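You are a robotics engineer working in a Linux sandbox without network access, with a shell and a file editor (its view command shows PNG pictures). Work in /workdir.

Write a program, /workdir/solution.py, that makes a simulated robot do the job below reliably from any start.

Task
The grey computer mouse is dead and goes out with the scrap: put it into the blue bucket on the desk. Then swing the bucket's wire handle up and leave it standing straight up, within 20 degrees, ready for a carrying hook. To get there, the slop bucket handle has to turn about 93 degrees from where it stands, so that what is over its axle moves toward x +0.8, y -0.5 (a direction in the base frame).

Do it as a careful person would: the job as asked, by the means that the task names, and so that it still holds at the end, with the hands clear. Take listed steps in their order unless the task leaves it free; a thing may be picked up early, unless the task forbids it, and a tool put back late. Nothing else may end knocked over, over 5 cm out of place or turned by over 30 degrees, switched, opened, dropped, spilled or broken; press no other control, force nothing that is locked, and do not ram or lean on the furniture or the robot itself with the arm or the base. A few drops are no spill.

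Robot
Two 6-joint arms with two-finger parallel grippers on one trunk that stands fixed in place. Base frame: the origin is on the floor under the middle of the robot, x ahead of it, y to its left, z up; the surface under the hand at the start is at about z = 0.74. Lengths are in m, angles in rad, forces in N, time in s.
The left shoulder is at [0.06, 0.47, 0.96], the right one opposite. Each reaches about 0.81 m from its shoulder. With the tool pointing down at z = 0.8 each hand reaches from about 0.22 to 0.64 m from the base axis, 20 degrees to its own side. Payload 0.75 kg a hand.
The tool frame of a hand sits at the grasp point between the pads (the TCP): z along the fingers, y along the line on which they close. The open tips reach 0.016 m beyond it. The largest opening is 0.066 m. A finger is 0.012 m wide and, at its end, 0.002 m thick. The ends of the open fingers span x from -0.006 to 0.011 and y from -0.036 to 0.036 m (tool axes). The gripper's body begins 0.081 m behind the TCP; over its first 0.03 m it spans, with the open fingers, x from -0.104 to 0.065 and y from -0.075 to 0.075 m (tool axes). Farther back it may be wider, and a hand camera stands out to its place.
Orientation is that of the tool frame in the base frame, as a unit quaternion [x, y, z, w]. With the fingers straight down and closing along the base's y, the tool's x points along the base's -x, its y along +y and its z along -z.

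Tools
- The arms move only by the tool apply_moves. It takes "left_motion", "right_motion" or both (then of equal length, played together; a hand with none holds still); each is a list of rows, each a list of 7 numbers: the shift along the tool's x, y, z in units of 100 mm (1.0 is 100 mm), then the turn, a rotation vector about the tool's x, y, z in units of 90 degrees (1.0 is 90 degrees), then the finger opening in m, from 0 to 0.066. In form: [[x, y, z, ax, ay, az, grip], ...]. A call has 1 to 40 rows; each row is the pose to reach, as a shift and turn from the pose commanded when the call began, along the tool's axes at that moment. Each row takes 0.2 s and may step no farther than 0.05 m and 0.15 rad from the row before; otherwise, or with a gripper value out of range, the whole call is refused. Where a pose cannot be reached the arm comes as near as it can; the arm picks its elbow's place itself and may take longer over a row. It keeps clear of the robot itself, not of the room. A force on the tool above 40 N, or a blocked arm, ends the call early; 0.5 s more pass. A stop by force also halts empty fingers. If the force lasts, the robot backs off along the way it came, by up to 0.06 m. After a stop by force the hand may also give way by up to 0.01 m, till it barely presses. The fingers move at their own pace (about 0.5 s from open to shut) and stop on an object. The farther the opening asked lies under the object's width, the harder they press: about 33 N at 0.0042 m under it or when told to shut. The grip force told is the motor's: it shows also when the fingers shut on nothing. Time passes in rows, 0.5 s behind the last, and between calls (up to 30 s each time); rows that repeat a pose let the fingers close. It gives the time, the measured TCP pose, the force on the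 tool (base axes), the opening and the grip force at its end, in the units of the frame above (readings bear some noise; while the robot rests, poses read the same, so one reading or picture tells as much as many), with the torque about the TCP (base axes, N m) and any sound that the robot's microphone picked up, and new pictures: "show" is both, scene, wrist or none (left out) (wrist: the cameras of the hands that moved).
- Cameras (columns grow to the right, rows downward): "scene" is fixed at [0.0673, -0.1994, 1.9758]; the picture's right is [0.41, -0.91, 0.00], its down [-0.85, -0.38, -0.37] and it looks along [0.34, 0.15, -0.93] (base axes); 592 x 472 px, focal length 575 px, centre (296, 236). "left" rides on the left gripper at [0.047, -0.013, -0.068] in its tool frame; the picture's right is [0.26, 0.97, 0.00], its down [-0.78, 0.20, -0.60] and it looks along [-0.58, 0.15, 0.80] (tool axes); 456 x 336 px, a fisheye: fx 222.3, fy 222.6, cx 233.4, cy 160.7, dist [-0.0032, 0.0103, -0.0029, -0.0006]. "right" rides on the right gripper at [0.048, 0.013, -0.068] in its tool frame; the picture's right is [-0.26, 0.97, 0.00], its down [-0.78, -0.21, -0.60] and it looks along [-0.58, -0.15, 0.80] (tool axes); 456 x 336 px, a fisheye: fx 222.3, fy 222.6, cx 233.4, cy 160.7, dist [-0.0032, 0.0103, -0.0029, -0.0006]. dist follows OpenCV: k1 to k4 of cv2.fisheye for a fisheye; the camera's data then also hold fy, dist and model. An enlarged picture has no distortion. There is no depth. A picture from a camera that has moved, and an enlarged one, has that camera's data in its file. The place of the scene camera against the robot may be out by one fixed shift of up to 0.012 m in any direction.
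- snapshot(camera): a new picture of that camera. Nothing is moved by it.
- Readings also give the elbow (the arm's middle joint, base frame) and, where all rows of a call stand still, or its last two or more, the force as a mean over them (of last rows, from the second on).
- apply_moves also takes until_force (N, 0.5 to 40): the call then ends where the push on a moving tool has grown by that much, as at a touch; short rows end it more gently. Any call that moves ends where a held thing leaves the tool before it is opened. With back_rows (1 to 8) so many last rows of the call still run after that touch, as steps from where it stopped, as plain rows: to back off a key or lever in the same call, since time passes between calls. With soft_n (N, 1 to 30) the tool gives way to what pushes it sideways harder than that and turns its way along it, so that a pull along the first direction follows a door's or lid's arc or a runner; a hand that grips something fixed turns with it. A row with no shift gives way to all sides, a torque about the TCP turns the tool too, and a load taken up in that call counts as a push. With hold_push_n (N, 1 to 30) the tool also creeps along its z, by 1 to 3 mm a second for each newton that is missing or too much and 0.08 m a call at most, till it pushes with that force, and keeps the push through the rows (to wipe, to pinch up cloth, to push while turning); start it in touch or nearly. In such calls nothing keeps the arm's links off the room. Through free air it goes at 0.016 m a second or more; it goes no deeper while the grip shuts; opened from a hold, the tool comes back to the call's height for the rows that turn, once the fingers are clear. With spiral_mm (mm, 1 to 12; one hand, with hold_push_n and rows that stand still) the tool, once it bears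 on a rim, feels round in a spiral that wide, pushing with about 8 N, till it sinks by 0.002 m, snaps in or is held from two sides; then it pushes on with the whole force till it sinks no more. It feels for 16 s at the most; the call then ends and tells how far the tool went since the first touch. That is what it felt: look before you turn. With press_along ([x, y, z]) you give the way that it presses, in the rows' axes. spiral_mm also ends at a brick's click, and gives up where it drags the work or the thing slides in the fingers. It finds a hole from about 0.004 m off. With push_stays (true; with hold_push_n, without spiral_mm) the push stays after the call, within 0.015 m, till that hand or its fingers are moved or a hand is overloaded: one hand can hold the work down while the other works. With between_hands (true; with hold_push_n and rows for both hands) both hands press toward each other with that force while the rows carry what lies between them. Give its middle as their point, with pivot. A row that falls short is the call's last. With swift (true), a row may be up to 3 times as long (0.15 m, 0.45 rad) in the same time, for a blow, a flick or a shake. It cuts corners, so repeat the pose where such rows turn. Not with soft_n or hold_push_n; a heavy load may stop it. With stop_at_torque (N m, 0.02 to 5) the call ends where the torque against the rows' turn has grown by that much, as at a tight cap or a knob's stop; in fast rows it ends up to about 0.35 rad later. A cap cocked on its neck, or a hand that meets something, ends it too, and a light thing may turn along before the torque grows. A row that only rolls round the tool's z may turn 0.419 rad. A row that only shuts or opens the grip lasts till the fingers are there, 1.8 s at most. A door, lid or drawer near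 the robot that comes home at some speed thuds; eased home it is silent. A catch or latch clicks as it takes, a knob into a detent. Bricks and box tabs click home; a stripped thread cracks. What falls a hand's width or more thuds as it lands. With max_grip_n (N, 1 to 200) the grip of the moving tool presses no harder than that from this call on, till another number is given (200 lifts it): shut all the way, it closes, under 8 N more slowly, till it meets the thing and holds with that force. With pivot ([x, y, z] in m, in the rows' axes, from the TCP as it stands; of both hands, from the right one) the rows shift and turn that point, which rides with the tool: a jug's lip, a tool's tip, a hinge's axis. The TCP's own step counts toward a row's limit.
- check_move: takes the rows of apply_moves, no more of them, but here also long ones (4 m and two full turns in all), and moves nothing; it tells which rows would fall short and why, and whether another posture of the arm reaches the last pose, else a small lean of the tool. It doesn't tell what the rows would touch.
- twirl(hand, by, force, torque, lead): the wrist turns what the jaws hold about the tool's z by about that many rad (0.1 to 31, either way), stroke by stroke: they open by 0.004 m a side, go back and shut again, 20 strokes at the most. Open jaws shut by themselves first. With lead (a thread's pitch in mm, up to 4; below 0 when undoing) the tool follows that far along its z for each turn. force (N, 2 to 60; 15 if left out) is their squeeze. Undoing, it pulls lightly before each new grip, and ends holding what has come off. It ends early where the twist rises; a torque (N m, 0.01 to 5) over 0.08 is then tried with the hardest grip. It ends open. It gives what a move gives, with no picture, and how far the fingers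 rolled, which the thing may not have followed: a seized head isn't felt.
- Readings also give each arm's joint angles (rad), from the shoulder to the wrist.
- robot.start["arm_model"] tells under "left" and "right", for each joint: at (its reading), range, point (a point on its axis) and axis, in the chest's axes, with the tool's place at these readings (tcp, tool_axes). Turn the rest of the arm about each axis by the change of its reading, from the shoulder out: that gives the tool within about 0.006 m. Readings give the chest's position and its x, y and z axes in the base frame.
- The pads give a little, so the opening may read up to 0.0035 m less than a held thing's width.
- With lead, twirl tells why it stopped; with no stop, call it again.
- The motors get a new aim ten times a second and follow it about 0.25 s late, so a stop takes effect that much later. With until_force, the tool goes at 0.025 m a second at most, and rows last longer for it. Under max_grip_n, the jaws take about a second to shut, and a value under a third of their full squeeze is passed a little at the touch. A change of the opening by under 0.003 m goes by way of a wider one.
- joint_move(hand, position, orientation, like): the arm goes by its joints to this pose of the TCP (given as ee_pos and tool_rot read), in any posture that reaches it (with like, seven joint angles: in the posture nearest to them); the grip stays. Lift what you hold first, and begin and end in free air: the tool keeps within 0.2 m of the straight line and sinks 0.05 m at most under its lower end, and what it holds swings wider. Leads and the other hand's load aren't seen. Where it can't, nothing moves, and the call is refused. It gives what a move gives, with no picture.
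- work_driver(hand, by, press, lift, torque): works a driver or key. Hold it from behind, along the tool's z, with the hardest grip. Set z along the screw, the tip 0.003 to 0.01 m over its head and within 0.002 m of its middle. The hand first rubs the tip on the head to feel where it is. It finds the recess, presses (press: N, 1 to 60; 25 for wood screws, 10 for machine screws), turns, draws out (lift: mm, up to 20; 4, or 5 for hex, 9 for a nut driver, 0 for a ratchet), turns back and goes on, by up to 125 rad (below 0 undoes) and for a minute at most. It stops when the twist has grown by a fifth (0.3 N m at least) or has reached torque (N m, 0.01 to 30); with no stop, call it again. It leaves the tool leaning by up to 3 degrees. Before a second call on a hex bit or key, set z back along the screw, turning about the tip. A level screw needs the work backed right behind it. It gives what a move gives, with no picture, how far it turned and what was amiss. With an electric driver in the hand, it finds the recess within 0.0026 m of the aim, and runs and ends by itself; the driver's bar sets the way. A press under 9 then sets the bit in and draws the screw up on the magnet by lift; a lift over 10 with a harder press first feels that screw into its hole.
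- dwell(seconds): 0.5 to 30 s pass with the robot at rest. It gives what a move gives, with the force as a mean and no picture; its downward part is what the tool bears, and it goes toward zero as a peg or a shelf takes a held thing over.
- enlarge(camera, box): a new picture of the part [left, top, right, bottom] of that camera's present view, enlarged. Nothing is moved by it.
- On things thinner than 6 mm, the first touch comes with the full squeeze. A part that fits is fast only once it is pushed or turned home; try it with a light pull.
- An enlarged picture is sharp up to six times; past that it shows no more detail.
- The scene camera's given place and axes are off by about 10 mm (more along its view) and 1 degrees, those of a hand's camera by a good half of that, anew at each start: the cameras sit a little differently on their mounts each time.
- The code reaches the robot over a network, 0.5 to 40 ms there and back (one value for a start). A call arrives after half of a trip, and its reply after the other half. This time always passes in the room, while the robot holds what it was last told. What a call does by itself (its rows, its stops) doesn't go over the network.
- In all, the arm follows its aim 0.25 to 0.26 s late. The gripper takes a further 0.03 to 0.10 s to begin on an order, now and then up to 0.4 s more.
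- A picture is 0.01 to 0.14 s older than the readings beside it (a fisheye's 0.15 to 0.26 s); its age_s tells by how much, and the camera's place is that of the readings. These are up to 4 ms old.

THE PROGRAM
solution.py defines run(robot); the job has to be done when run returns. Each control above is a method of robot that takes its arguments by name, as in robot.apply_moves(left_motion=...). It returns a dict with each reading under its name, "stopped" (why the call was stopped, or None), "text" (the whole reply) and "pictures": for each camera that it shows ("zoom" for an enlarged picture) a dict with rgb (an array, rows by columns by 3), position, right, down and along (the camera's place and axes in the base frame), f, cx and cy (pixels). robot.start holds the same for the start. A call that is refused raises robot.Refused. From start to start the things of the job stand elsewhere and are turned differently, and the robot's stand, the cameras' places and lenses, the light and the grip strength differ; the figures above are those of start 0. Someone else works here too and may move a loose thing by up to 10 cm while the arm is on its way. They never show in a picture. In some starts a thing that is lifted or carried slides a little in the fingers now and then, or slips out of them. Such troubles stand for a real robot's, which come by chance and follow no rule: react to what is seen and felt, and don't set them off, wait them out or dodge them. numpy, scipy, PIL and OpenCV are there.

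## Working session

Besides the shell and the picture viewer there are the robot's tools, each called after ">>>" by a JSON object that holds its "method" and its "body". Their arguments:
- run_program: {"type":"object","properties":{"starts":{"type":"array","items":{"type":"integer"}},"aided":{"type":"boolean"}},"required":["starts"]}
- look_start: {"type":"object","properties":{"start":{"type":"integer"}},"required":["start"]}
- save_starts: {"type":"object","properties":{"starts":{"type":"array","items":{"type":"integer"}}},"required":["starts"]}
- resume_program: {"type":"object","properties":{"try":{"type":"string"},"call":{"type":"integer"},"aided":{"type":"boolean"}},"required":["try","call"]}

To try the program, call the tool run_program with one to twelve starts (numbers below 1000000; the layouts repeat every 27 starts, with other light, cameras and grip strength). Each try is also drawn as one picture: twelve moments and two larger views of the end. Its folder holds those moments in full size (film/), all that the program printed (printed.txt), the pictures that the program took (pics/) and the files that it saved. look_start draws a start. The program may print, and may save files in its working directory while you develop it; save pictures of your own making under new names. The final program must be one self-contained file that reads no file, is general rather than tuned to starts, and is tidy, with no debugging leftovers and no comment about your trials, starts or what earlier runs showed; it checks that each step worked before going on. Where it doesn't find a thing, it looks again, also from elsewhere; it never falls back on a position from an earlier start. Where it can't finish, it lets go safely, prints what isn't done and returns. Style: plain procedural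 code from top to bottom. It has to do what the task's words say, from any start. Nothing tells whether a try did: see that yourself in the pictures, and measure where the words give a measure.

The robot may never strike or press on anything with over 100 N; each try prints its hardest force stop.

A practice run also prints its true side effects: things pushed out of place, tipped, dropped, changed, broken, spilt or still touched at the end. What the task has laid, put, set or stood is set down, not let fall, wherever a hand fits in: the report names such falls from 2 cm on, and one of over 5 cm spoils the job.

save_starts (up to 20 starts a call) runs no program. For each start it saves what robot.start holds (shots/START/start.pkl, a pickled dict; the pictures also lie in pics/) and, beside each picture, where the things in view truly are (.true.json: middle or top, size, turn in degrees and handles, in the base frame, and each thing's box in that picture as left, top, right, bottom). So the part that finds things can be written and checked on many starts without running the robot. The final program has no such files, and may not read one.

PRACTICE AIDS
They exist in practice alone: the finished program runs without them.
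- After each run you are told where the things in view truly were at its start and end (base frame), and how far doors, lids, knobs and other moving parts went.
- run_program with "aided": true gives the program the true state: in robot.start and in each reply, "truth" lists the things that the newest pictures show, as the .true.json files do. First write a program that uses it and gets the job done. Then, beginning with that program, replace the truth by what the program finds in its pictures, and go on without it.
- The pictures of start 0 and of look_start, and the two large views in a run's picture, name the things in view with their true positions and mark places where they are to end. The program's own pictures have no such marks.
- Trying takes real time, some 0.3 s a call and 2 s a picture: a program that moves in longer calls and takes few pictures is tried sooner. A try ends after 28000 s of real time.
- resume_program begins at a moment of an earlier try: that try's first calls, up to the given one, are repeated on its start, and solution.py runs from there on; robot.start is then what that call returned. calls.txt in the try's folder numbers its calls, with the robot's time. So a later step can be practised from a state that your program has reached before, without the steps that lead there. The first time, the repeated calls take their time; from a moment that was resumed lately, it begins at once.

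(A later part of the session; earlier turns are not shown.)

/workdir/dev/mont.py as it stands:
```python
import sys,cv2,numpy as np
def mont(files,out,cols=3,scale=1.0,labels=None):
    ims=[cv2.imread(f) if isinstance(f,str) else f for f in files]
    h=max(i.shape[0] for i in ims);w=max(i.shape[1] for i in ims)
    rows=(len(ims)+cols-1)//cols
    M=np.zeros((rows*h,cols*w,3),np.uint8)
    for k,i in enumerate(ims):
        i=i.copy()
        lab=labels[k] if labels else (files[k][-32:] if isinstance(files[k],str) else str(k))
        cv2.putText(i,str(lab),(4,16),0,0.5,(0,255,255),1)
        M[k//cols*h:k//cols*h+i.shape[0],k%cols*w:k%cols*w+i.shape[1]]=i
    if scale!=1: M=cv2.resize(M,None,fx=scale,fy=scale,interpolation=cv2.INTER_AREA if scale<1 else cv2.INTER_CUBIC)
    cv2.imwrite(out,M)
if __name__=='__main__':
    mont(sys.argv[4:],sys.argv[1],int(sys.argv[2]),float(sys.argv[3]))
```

View /workdir/dev/m1.png

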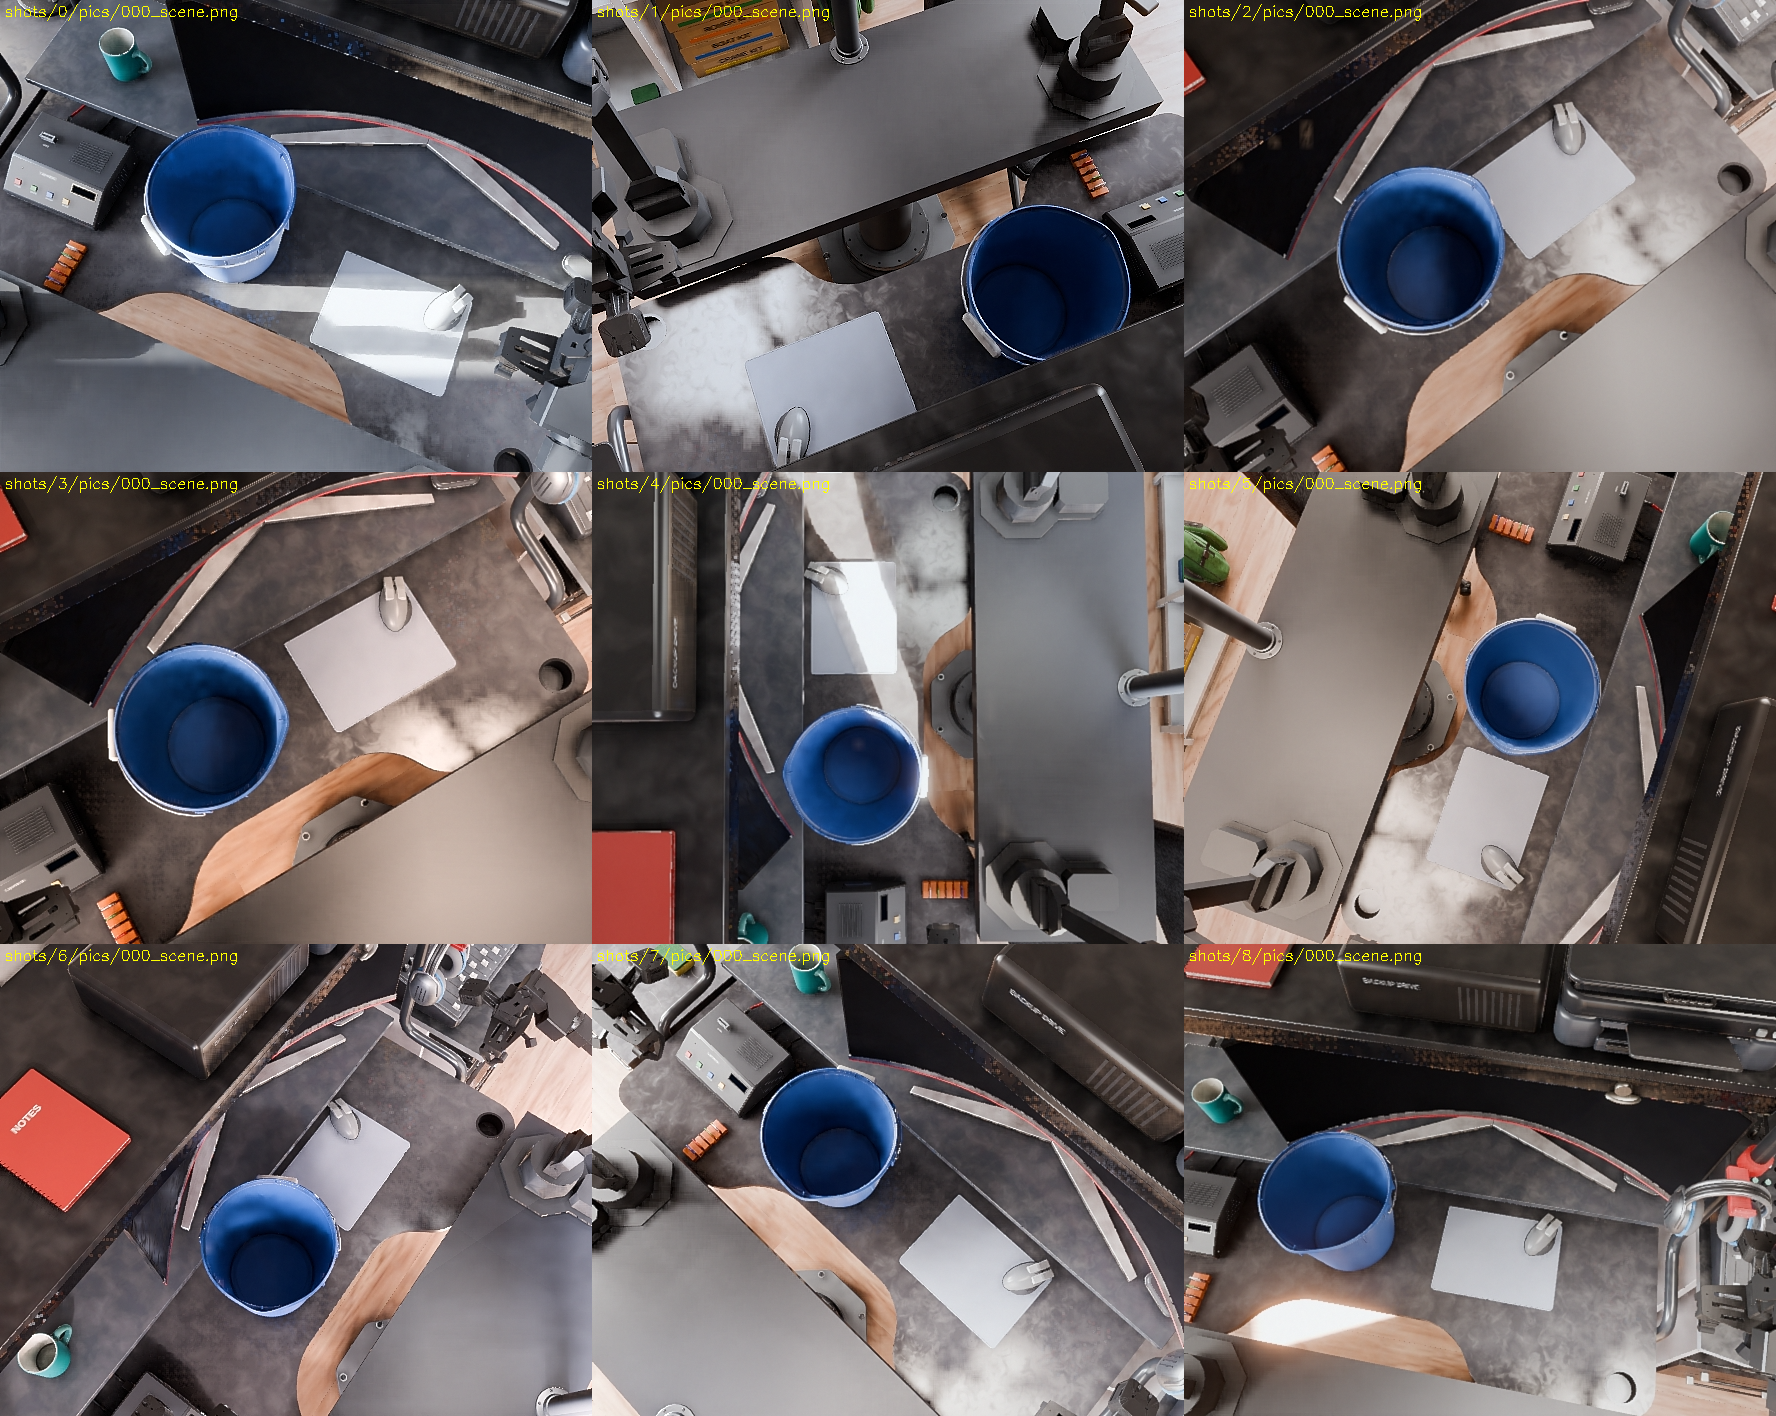

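View /workdir/dev/m2.png

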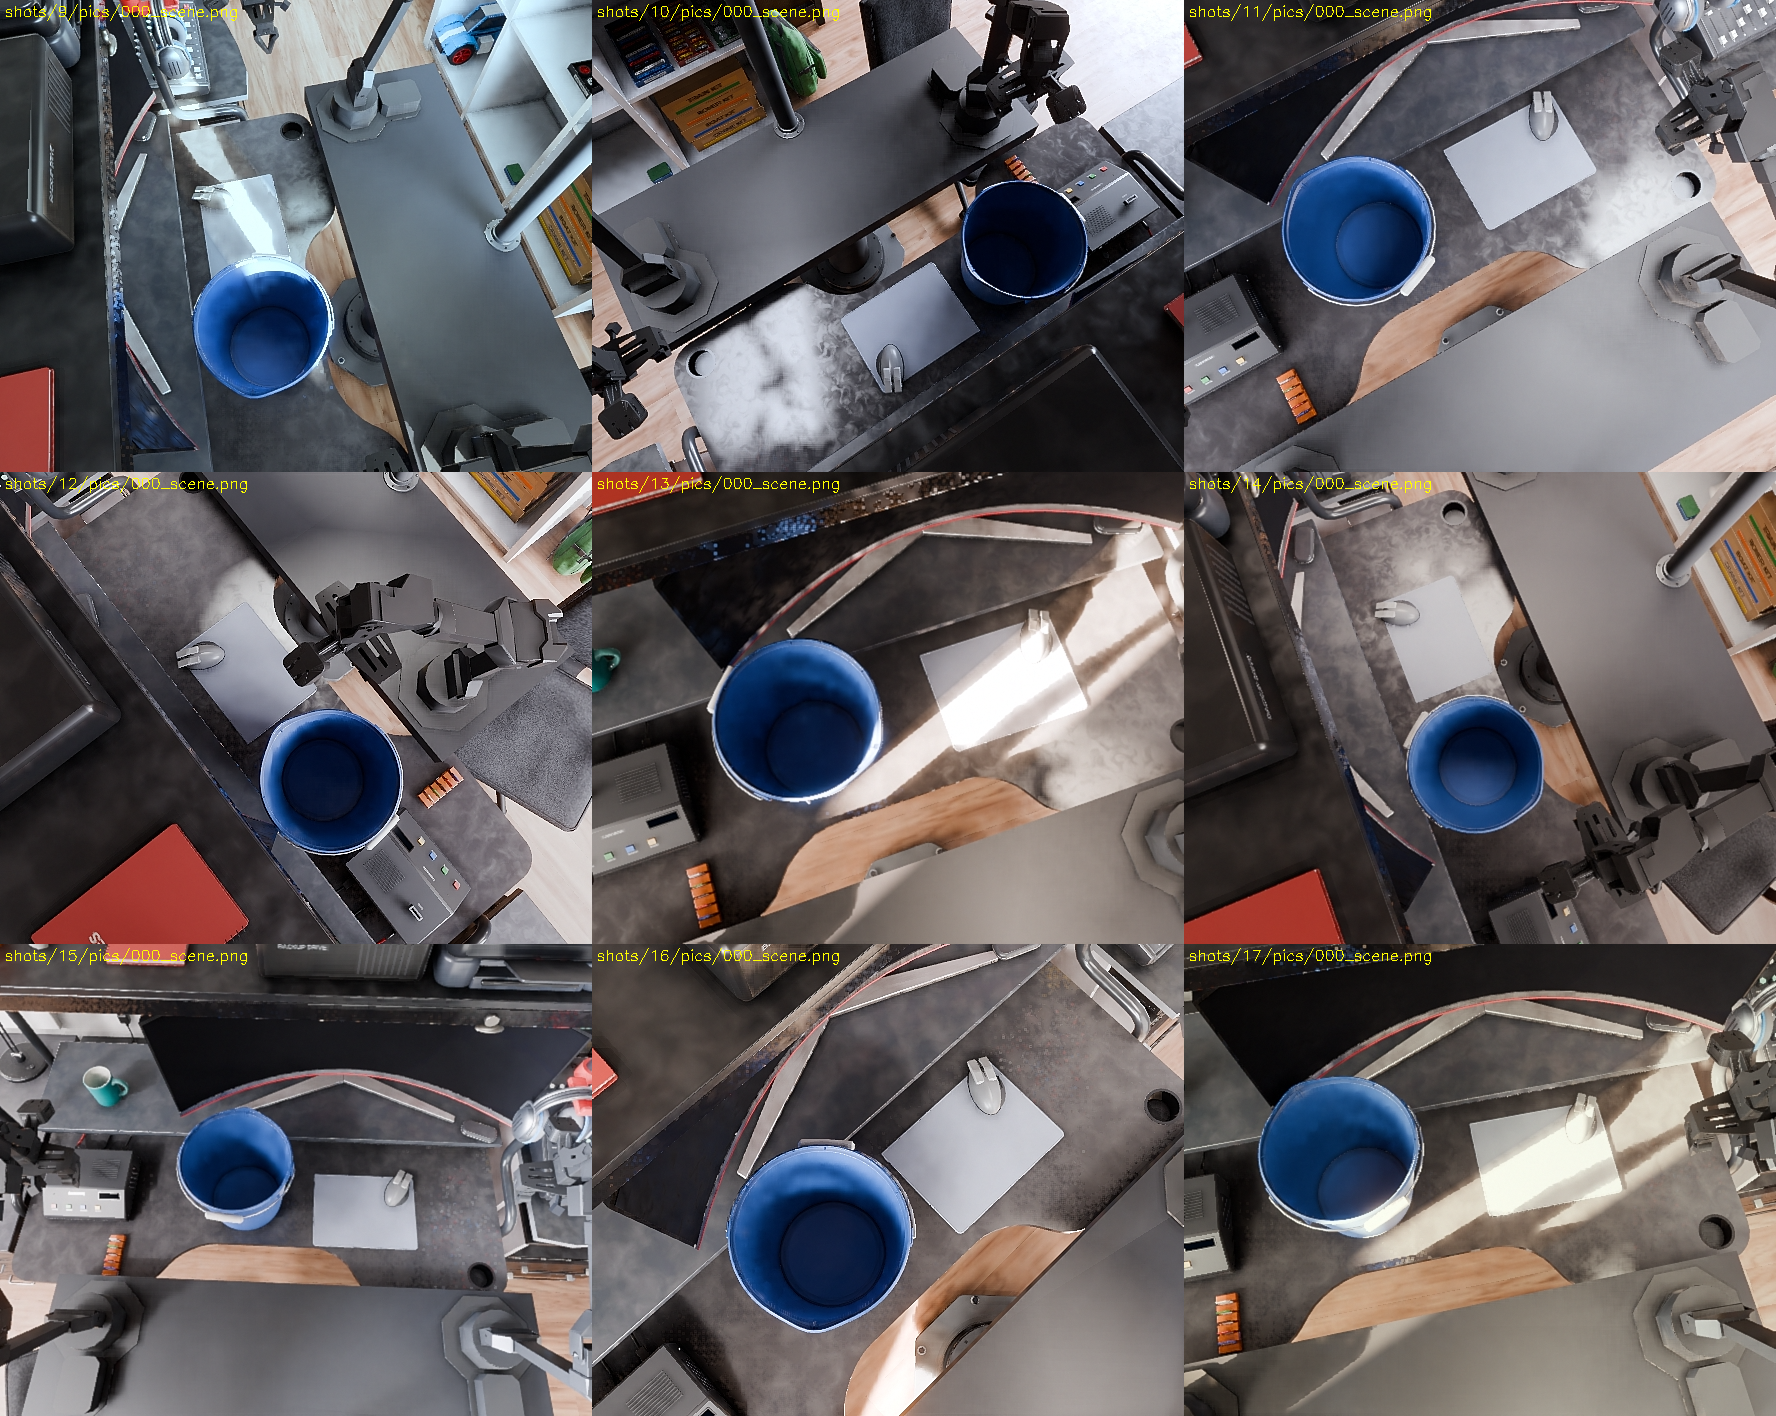

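```bash
cd /workdir; cat > dev/base.py <<'E'
import pickle
import numpy as np
import cv2
from scipy.spatial.transform import Rotation as Rot

def unit(v):
    v=np.asarray(v,float); return v/np.linalg.norm(v)
def pose(r,h):
    return np.array(r[h+'_ee_pos']),Rot.from_quat(r[h+'_tool_rot']).as_matrix()
def frame(z,y):
    z=unit(z); y=np.asarray(y,float); y=unit(y-z*(y@z)); return np.column_stack([np.cross(y,z),y,z])
def project(c,P):
    d=np.atleast_2d(P)-c['position']
    x,y,z=d@c['right'],d@c['down'],d@c['along']
    if c.get('model')=='fisheye':
        r=np.hypot(x,y)+1e-12; t=np.arctan2(r,z); k=c['dist']
        td=t*(1+k[0]*t**2+k[1]*t**4+k[2]*t**6+k[3]*t**8)
        return np.column_stack([c['cx']+c['f']*td*x/r,c['cy']+c['fy']*td*y/r])
    return np.column_stack([c['cx']+c['f']*x/z,c['cy']+c['f']*y/z])
def truth(r,name):
    t=r['truth']
    if isinstance(t,dict): t=t.get('things',t)
    for x in t:
        if x['name']==name: return x
CMD={}
GRIP={'left':0.066,'right':0.066}
def init(robot):
    for h in ('left','right'):
        CMD[h]=pose(robot.start,h)
def go(robot,h,p,R=None,grip=None,step=0.035,ang=0.12,hold=0,**kw):
    p0,R0=CMD[h]
    R=R0 if R is None else R
    p=np.asarray(p,float)
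    if grip is not None: GRIP[h]=grip
    d=R0.T@(p-p0); w=Rot.from_matrix(R0.T@R).as_rotvec()
    n=int(max(1,np.ceil(np.linalg.norm(d)/step),np.ceil(np.linalg.norm(w)/ang)))
    rows=[[*(d*k/n*10),*(w*k/n/(np.pi/2)),GRIP[h]] for k in range(1,n+1)]
    rows+=[rows[-1]]*hold
    r=robot.apply_moves(**{h+'_motion':[[float(v) for v in x] for x in rows]},**kw)
    CMD[h]=(p,R)
    if r['stopped']:
        print('STOPPED',r['stopped']); CMD[h]=pose(r,h)
    pm,Rm=pose(r,h)
    print(h,'cmd',p.round(4),'err mm',((pm-p)*1000).round(1),'deg',np.degrees(Rot.from_matrix(Rm@R.T).as_rotvec()).round(1),'F',r[h+'_contact_force'],'w',r[h+'_grip_width'],r[h+'_gripper_force'],'q',r[h+'_joint angles'])
    return r
LOG=[]
def keep(tag,r):
    LOG.append((tag,r)); pickle.dump(LOG,open('log.pkl','wb'))
E
cat > dev/p1.py <<'E'
def run(robot):
    init(robot)
    s=robot.start
    print(type(s['truth']),str(s['truth'])[:300])
    print([a for a in dir(robot) if not a.startswith('_')])
    m=np.array(truth(s,'grey mouse')['centre']); H=truth(s,'slop bucket handle')
    c=s['pictures']['scene']
    u,v=project(c,m)[0]
    r=robot.enlarge(camera='scene',box=[int(u-50),int(v-40),int(u+50),int(v+40)]); keep('zm',r); print(r['text'])
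    u,v=project(c,np.array(H['pivot']))[0]
    r=robot.enlarge(camera='scene',box=[int(u-110),int(v-100),int(u+110),int(v+100)]); keep('zb',r)
    a=np.radians(-28); ax=np.array([np.cos(a),np.sin(a),0]); side=np.array([-ax[1],ax[0],0])
    R=frame([0,0,-1],side)
    r=go(robot,'right',[0.35,m[1],1.0],R); print(r['text'])
    r=go(robot,'right',m+[0,0,0.12],R,show='both'); keep('a',r); print(r['text'])
    r=go(robot,'right',m+[0,0,0.06],R,show='wrist'); keep('b',r)
    r=robot.enlarge(camera='right',box=[120,40,360,280]); keep('bz',r)
    r=go(robot,'right',m+[0,0,0.12],R)
    r=go(robot,'right',[0.35,m[1],1.0],R)
    print(robot.check_move(right_motion=[[-5,0,0,0,0,0,0.066]])['text'])
E
cat dev/base.py dev/p1.py > solution.py
```

```text
(no output)
```

>>> {"method": "run_program", "body": {"starts": [2], "aided": true}}

```text
start 2: the program ran to its end; ended at 8 s after 9 calls; force stops 0; side effects: none; picture: runs/003_start2/film.png
truly, at the start (base frame, m): grey mouse middle [0.542, -0.302, 0.762], turned -118.0 degrees; slop bucket middle [0.46, 0.124, 0.872], turned -166.0 degrees; slop bucket handle middle [0.429, 0.253, 0.978], turned to 93.0 degrees (shut 93.0, open -93.0); grey headphones middle [0.52, -0.585, 1.121], turned -90.0 degrees; computer music button middle [0.376, 0.569, 0.788], slid to -0.0 (shut 0.0, open 0.003); white memory card middle [0.29, 0.51, 0.759], turned -90.0 degrees; blue memory card middle [0.21, 0.51, 0.759], turned -90.0 degrees; memory card rack middle [0.25, 0.51, 0.747], turned -90.0 degrees; computer middle [0.45, 0.61, 0.785], turned -90.0 degrees
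truly, at the end (base frame, m): grey mouse middle [0.542, -0.302, 0.762], turned -118.0 degrees; slop bucket middle [0.46, 0.124, 0.872], turned -166.0 degrees; slop bucket handle middle [0.429, 0.253, 0.978], turned to 93.0 degrees (shut 93.0, open -93.0); mouse mat middle [0.475, -0.2, 0.741], turned -180.0 degrees; grey headphones middle [0.52, -0.585, 1.121], turned -90.0 degrees; computer music button middle [0.376, 0.569, 0.788], slid to -0.0 (shut 0.0, open 0.003); white memory card middle [0.29, 0.51, 0.759], turned -90.0 degrees; blue memory card middle [0.21, 0.51, 0.759], turned -90.0 degrees; memory card rack middle [0.25, 0.51, 0.747], turned -90.0 degrees; computer middle [0.45, 0.61, 0.785], turned -90.0 degrees; remote control pod middle [0.697, -0.525, 0.848], turned -110.0 degrees
truly, parts that move: slop bucket handle turns from 93 (shut) to -93 (open) degrees: 93 at the start, 93 to 93 on the way, 93 at the end; computer music button slides from 0 (shut) to 3 (open) mm: -0 at the start, -0 to -0 on the way, -0 at the end; curved monitor power switch turns from 0 (shut) to 24 (open) degrees: 24 at the start, 24 to 24 on the way, 24 at the end
 0.1 -0.6  0.2] F [0.5, -1.0, 4.7] w 0.0659 0.2 q [0.524, -0.075, 0.0, 1.838, -0.003, 1.37, 1.009]
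time_s: 2.1
left_ee_pos: [0.3005, 0.47, 1.1575]
left_tool_rot: [-0.001, 1.0, 0.002, -0.004]
left_contact_force: [0.9, -1.0, 1.2]
left_ft_torque: [-0.08, 0.02, -0.02]
left_grip_width: 0.0659
left_gripper_force: 0.1
left_joint angles: [0.002, -0.335, 0.0, 1.587, -0.003, 1.901, 0.002]
left_elbow: [0.0166, 0.47, 1.2645]
right_ee_pos: [0.3489, -0.3037, 1.0066]
right_tool_rot: [0.24, 0.971, 0.002, 0.005]
right_contact_force: [0.5, -1.0, 4.7]
right_ft_torque: [-0.08, 0.31, 0.06]
right_grip_width: 0.0659
right_gripper_force: 0.2
right_joint angles: [0.524, -0.075, 0.0, 1.838, -0.003, 1.37, 1.009]
right_elbow: [0.0901, -0.4531, 1.2666]
right joints allow a turn about the tool's z of: [1.92, -4.014]
chest position: [0.0001, 0.0001, 0.9602]
chest axes: [[1.0, 0.0, 0.0], [0.0, 1.0, 0.0], [0.0, 0.0, 1.0]]
right cmd [ 0.542 -0.302  0.882] err mm [-2.5 -0.3 -0.1] deg [-0.2  0.2  0.3] F [-17.4, -5.5, -1.3] w 0.0659 0.1 q [0.339, 0.616, 0.0, 1.253, -0.003, 1.276, 0.822]
time_s: 4.0
left_ee_pos: [0.3005, 0.4701, 1.1575]
left_tool_rot: [-0.001, 1.0, 0.002, -0.004]
left_contact_force: [1.3, -0.6, 1.1]
left_ft_torque: [-0.05, 0.01, 0.02]
left_grip_width: 0.0659
left_gripper_force: 0.1
left_joint angles: [0.002, -0.335, 0.0, 1.587, -0.003, 1.901, 0.002]
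left_elbow: [0.0166, 0.47, 1.2645]
right_ee_pos: [0.5395, -0.3023, 0.8819]
right_tool_rot: [0.239, 0.971, -0.002, -0.001]
right_contact_force: [-17.4, -5.5, -1.3]
right_ft_torque: [0.0, -0.35, 0.0]
right_grip_width: 0.0659
right_gripper_force: 0.1
right_joint angles: [0.339, 0.616, 0.0, 1.253, -0.003, 1.276, 0.822]
right_elbow: [0.2685, -0.3958, 1.1693]
right joints allow a turn about the tool's z of: [2.094, -3.84]
chest position: [0.0001, 0.0001, 0.9602]
chest axes: [[1.0, 0.0, 0.0], [0.0, 1.0, 0.0], [0.0, 0.0, 1.0]]
right cmd [ 0.542 -0.302  0.822] err mm [0.9 0.2 3.8] deg [-0.1 -0.1  0.3] F [2.4, 0.9, 4.9] w 0.0659 0.0 q [0.337, 0.7, 0.0, 1.304, -0.003, 1.138, 0.82]
right cmd [ 0.542 -0.302  0.882] err mm [ -4.8  -1.8 -23.7] deg [-0.9  2.4  0.3] F [1.1, 0.6, -8.3] w 0.0659 0.1 q [0.337, 0.665, 0.0, 1.251, -0.002, 1.271, 0.82]
right cmd [ 0.35  -0.302  1.   ] err mm [ 4.1  1.4 -8.2] deg [-0.6  0.7  0.3] F [12.0, 6.1, 0.5] w 0.0659 0.0 q [0.524, -0.028, 0.0, 1.834, -0.002, 1.353, 1.007]
right hand would fall short: row 1 (row 1: the arm is stretched; short by 0.202 m and 0.0 rad; no clear posture reaches the last pose from here)
```

```bash
cd /workdir; ls -R runs/003_start2; head -40 runs/003_start2/printed.txt; cat runs/003_start2/calls.txt | cut -c1-200
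```

```text
runs/003_start2:
calls.txt
film
film.png
log.pkl
pics
printed.txt
solution.py

runs/003_start2/film:
00_0s.png
01_0s.png
02_0s.png
03_4s.png
04_4s.png
05_4s.png
06_4s.png
07_4s.png
08_4s.png
09_8s.png
10_8s.png
11_8s.png

runs/003_start2/pics:
000_left.json
000_left.png
000_right.json
000_right.png
000_scene.json
000_scene.png
001_zoom.json
001_zoom.png
002_zoom.json
002_zoom.png
004_right.json
004_right.png
004_scene.json
004_scene.png
005_right.json
005_right.png
006_zoom.json
006_zoom.png
<class 'list'> [{'name': 'grey mouse', 'centre': [0.542, -0.302, 0.762], 'size': [0.073, 0.12, 0.038], 'yaw': -118.0, 'tilt': 0, 'foot_top_z': [0.743, 0.781]}, {'name': 'slop bucket', 'centre': [0.46, 0.124, 0.872], 'size': [0.28, 0.276, 0.265], 'yaw': -166.0, 'tilt': 0, 'foot_top_z': [0.74, 1.005]}, {'name': 'slo
['Refused', 'start']
5.90 times; it has an f, cx and cy of its own
right cmd [ 0.35  -0.302  1.   ] err mm [-1.1 -1.7  6.6] deg [ 0.1 -0.6  0.2] F [0.5, -1.0, 4.7] w 0.0659 0.2 q [0.524, -0.075, 0.0, 1.838, -0.003, 1.37, 1.009]
time_s: 2.1
left_ee_pos: [0.3005, 0.47, 1.1575]
left_tool_rot: [-0.001, 1.0, 0.002, -0.004]
left_contact_force: [0.9, -1.0, 1.2]
left_ft_torque: [-0.08, 0.02, -0.02]
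left_grip_width: 0.0659
left_gripper_force: 0.1
left_joint angles: [0.002, -0.335, 0.0, 1.587, -0.003, 1.901, 0.002]
left_elbow: [0.0166, 0.47, 1.2645]
right_ee_pos: [0.3489, -0.3037, 1.0066]
right_tool_rot: [0.24, 0.971, 0.002, 0.005]
right_contact_force: [0.5, -1.0, 4.7]
right_ft_torque: [-0.08, 0.31, 0.06]
right_grip_width: 0.0659
right_gripper_force: 0.2
right_joint angles: [0.524, -0.075, 0.0, 1.838, -0.003, 1.37, 1.009]
right_elbow: [0.0901, -0.4531, 1.2666]
right joints allow a turn about the tool's z of: [1.92, -4.014]
chest position: [0.0001, 0.0001, 0.9602]
chest axes: [[1.0, 0.0, 0.0], [0.0, 1.0, 0.0], [0.0, 0.0, 1.0]]
right cmd [ 0.542 -0.302  0.882] err mm [-2.5 -0.3 -0.1] deg [-0.2  0.2  0.3] F [-17.4, -5.5, -1.3] w 0.0659 0.1 q [0.339, 0.616, 0.0, 1.253, -0.003, 1.276, 0.822]
time_s: 4.0
left_ee_pos: [0.3005, 0.4701, 1.1575]
left_tool_rot: [-0.001, 1.0, 0.002, -0.004]
left_contact_force: [1.3, -0.6, 1.1]
left_ft_torque: [-0.05, 0.01, 0.02]
left_grip_width: 0.0659
left_gripper_force: 0.1
left_joint angles: [0.002, -0.335, 0.0, 1.587, -0.003, 1.901, 0.002]
left_elbow: [0.0166, 0.47, 1.2645]
right_ee_pos: [0.5395, -0.3023, 0.8819]
right_tool_rot: [0.239, 0.971, -0.002, -0.001]
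right_contact_force: [-17.4, -5.5, -1.3]
right_ft_torque: [0.0, -0.35, 0.0]
right_grip_width: 0.0659
right_gripper_force: 0.1
1 0.0 s enlarge
2 0.1 s enlarge
3 2.1 s apply_moves
4 4.0 s apply_moves
5 5.0 s apply_moves
6 5.0 s enlarge
7 5.9 s apply_moves
8 7.8 s apply_moves
9 7.9 s check_move
```

View /workdir/runs/003_start2/film.png

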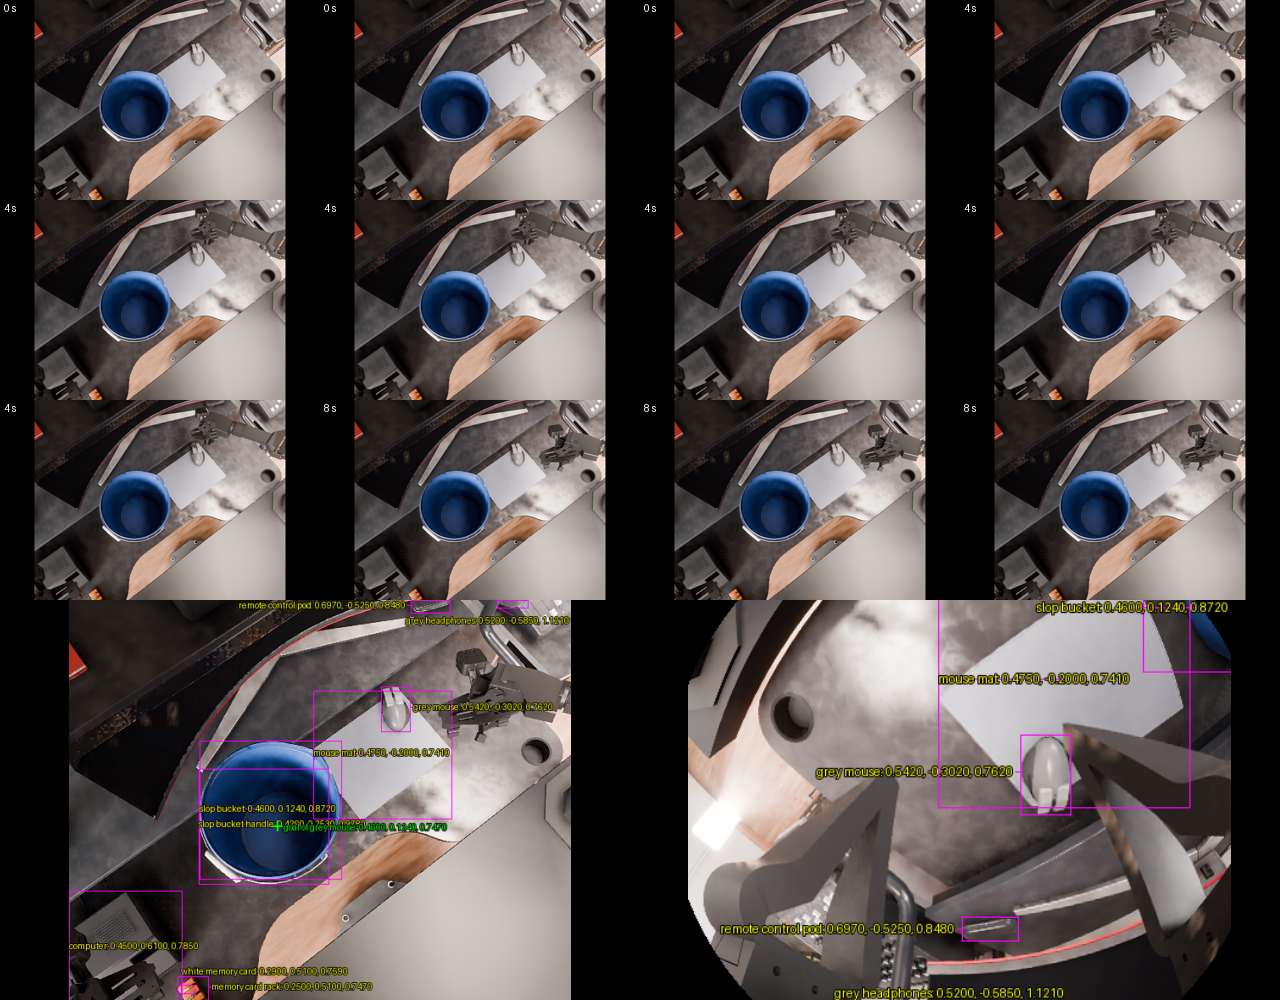

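```bash
cd /workdir; P=runs/003_start2/pics; python3 dev/mont.py dev/m1.png 3 1 $P/001_zoom.png $P/002_zoom.png $P/006_zoom.png $P/004_right.png $P/005_right.png; cat $P/006_zoom.json
```

```text
{"position": [0.5072, -0.2691, 0.8934], "right": [0.6758, 0.7371, -0.0012], "down": [0.5907, -0.5405, 0.5991], "along": [0.4409, -0.4057, -0.8007], "f": 333.1, "cx": 212.2, "cy": 229.5, "age_s": 0.193}
```

View /workdir/dev/m1.png

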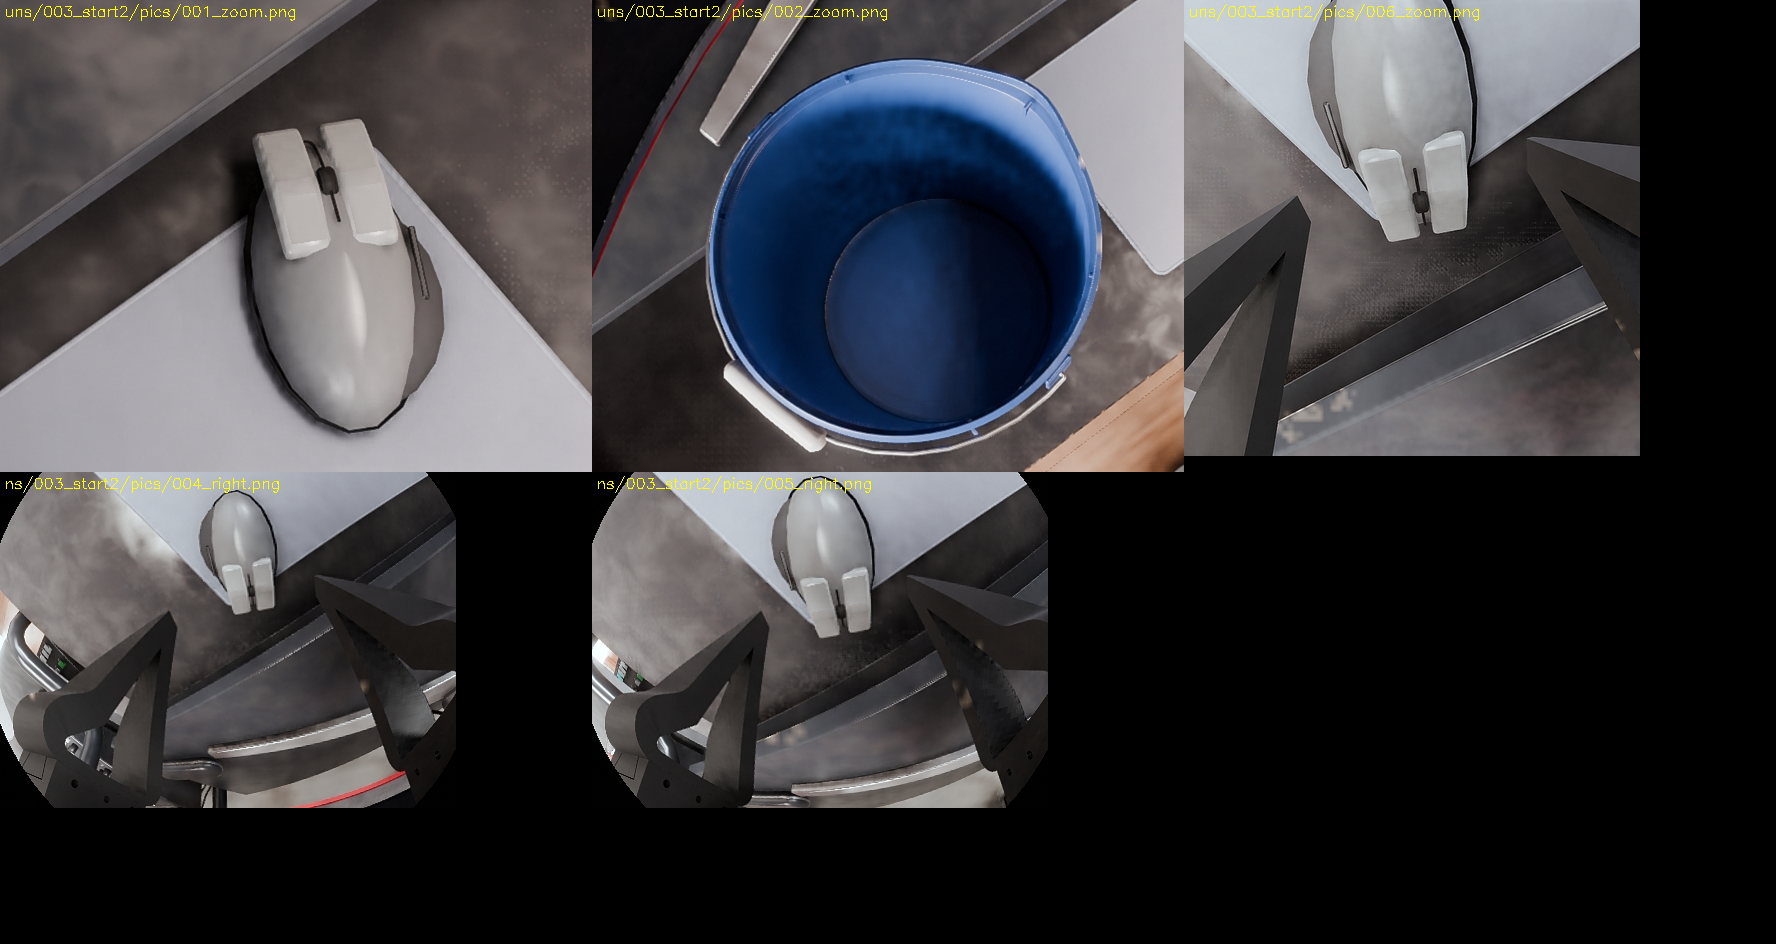

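```bash
cd /workdir; cat >> dev/base.py <<'E'
SH={'left':np.array([0.06,0.47,0.96]),'right':np.array([0.06,-0.47,0.96])}
SGN={'left':np.array([-1,1,1,-1,1,-1.]),'right':np.ones(6)}
LO=np.array([-3.054,-1.815,0.035,-3.054,-1.8326,-3.054]);HI=np.array([3.054,1.2217,3.1067,3.054,2.199,3.054])
def rx(a): c,s=np.cos(a),np.sin(a); return np.array([[1,0,0],[0,c,-s],[0,s,c]])
def ry(a): c,s=np.cos(a),np.sin(a); return np.array([[c,0,s],[0,1,0],[-s,0,c]])
def rz(a): c,s=np.cos(a),np.sin(a); return np.array([[c,-s,0],[s,c,0],[0,0,1]])
TT=ry(np.pi/2)
def joints(r,h): return np.delete(np.array(r[h+'_joint angles']),2)*SGN[h]
def fk(h,q,full=False):
    R=rz(q[0])@ry(q[1]); e=SH[h]+R@[0.05955,0,0.3]
    R=R@ry(q[2]-np.pi/2); w=e+R@[0.3,0,0]
    R=R@rx(q[3])@ry(q[4])@rx(q[5]); p=w+R@[0.19974,0,0]
    return (p,R@TT,e,w) if full else (p,R@TT)
def ik(h,p,R,near=None):
    w=p-R[:,2]*0.19974-SH[h]; a=np.hypot(0.05955,0.3); d=np.linalg.norm(w)
    if d>a+0.3-1e-4: return None
    q0=np.arctan2(w[1],w[0]); el=np.arctan2(w[2],np.hypot(w[0],w[1]))
    A=np.arccos((a*a+d*d-0.09)/(2*a*d)); B=np.arccos((0.09+d*d-a*a)/(0.6*d))
    q1=np.pi/2-(el+A)-np.arctan2(0.05955,0.3); q2=B-el-q1+np.pi/2
    M=(rz(q0)@ry(B-el)).T@R@TT.T
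    q4=np.arccos(np.clip(M[0,0],-1,1)); q3=np.arctan2(M[1,0],-M[2,0]); q5=np.arctan2(M[0,1],M[0,2])
    wr=lambda x:(x+np.pi)%(2*np.pi)-np.pi
    c=[np.array([q0,q1,q2,q3,q4,q5]),np.array([q0,q1,q2,wr(q3+np.pi),-q4,wr(q5+np.pi)])]
    if near is None: return c[0]
    return min(c,key=lambda q:np.abs(q-near).sum())
E
cat > dev/p2.py <<'E'
def run(robot):
    init(robot)
    s=robot.start
    h='right'
    rng=np.random.default_rng(0)
    R0=frame([0,0,-1],[0,1,0])
    D=[]
    def rec(tag,r):
        q=joints(r,h); qc=ik(h,*CMD[h],q); D.append((tag,r['time_s'],qc,q,CMD[h],pose(r,h),r[h+'_contact_force'])); pickle.dump(D,open('D.pkl','wb'))
    for c in ([0.35,-0.3,0.9],[0.5,-0.25,0.86]):
        c=np.array(c)
        rec('go',go(robot,h,c,R0))
        rec('dw',robot.dwell(seconds=1))
        for d in ([0,0,0.04],[0,0,0.0],[0,0,0.005],[0,0,0.01],[0,0,0.015],[0,0,0.02],[0,0,0.03],[0,0,0.04],[0,0,0.035],[0,0,0.03],[0,0,0.02],[0,0,0.01],[0,0,0.0]):
            rec('go',go(robot,h,c+d,R0))
            rec('dw',robot.dwell(seconds=1))
        for k in range(10):
            rec('go',go(robot,h,c+rng.uniform(-0.025,0.025,3),Rot.from_rotvec(rng.uniform(-0.15,0.15,3)).as_matrix()@R0))
            rec('dw',robot.dwell(seconds=1))
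    print('\n'*2500)
E
cat dev/base.py dev/p2.py > solution.py
```

```text
(no output)
```

>>> {"method": "run_program", "body": {"starts": [2], "aided": true}}

```text
start 2: the program ran to its end; ended at 117 s after 96 calls; force stops 0; side effects: none; picture: runs/004_start2/film.png
truly, at the start (base frame, m): grey mouse middle [0.542, -0.302, 0.762], turned -118.0 degrees; slop bucket middle [0.46, 0.124, 0.872], turned -166.0 degrees; slop bucket handle middle [0.429, 0.253, 0.978], turned to 93.0 degrees (shut 93.0, open -93.0); grey headphones middle [0.52, -0.585, 1.121], turned -90.0 degrees; computer music button middle [0.376, 0.569, 0.788], slid to -0.0 (shut 0.0, open 0.003); white memory card middle [0.29, 0.51, 0.759], turned -90.0 degrees; blue memory card middle [0.21, 0.51, 0.759], turned -90.0 degrees; memory card rack middle [0.25, 0.51, 0.747], turned -90.0 degrees; computer middle [0.45, 0.61, 0.785], turned -90.0 degrees
truly, at the end (base frame, m): grey mouse middle [0.542, -0.302, 0.762], turned -118.0 degrees; slop bucket middle [0.46, 0.124, 0.872], turned -166.0 degrees; slop bucket handle middle [0.429, 0.253, 0.978], turned to 93.0 degrees (shut 93.0, open -93.0); mouse mat middle [0.475, -0.2, 0.741], turned -180.0 degrees; curved monitor power switch middle [0.822, -0.13, 0.885], turned to 24.0 degrees (shut 0.0, open 24.0); remote control pod middle [0.697, -0.525, 0.848], turned -110.0 degrees; computer music button middle [0.376, 0.569, 0.788], slid to -0.0 (shut 0.0, open 0.003); grey headphones middle [0.52, -0.585, 1.121], turned -90.0 degrees; white memory card middle [0.29, 0.51, 0.759], turned -90.0 degrees; blue memory card middle [0.21, 0.51, 0.759], turned -90.0 degrees; memory card rack middle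 [0.25, 0.51, 0.747], turned -90.0 degrees; computer middle [0.45, 0.61, 0.785], turned -90.0 degrees; curved monitor cord middle [0.952, -0.215, 0.849]
truly, parts that move: slop bucket handle turns from 93 (shut) to -93 (open) degrees: 93 at the start, 93 to 93 on the way, 93 at the end; computer music button slides from 0 (shut) to 3 (open) mm: -0 at the start, -0 to -0 on the way, -0 at the end; curved monitor power switch turns from 0 (shut) to 24 (open) degrees: 24 at the start, 24 to 24 on the way, 24 at the end
```

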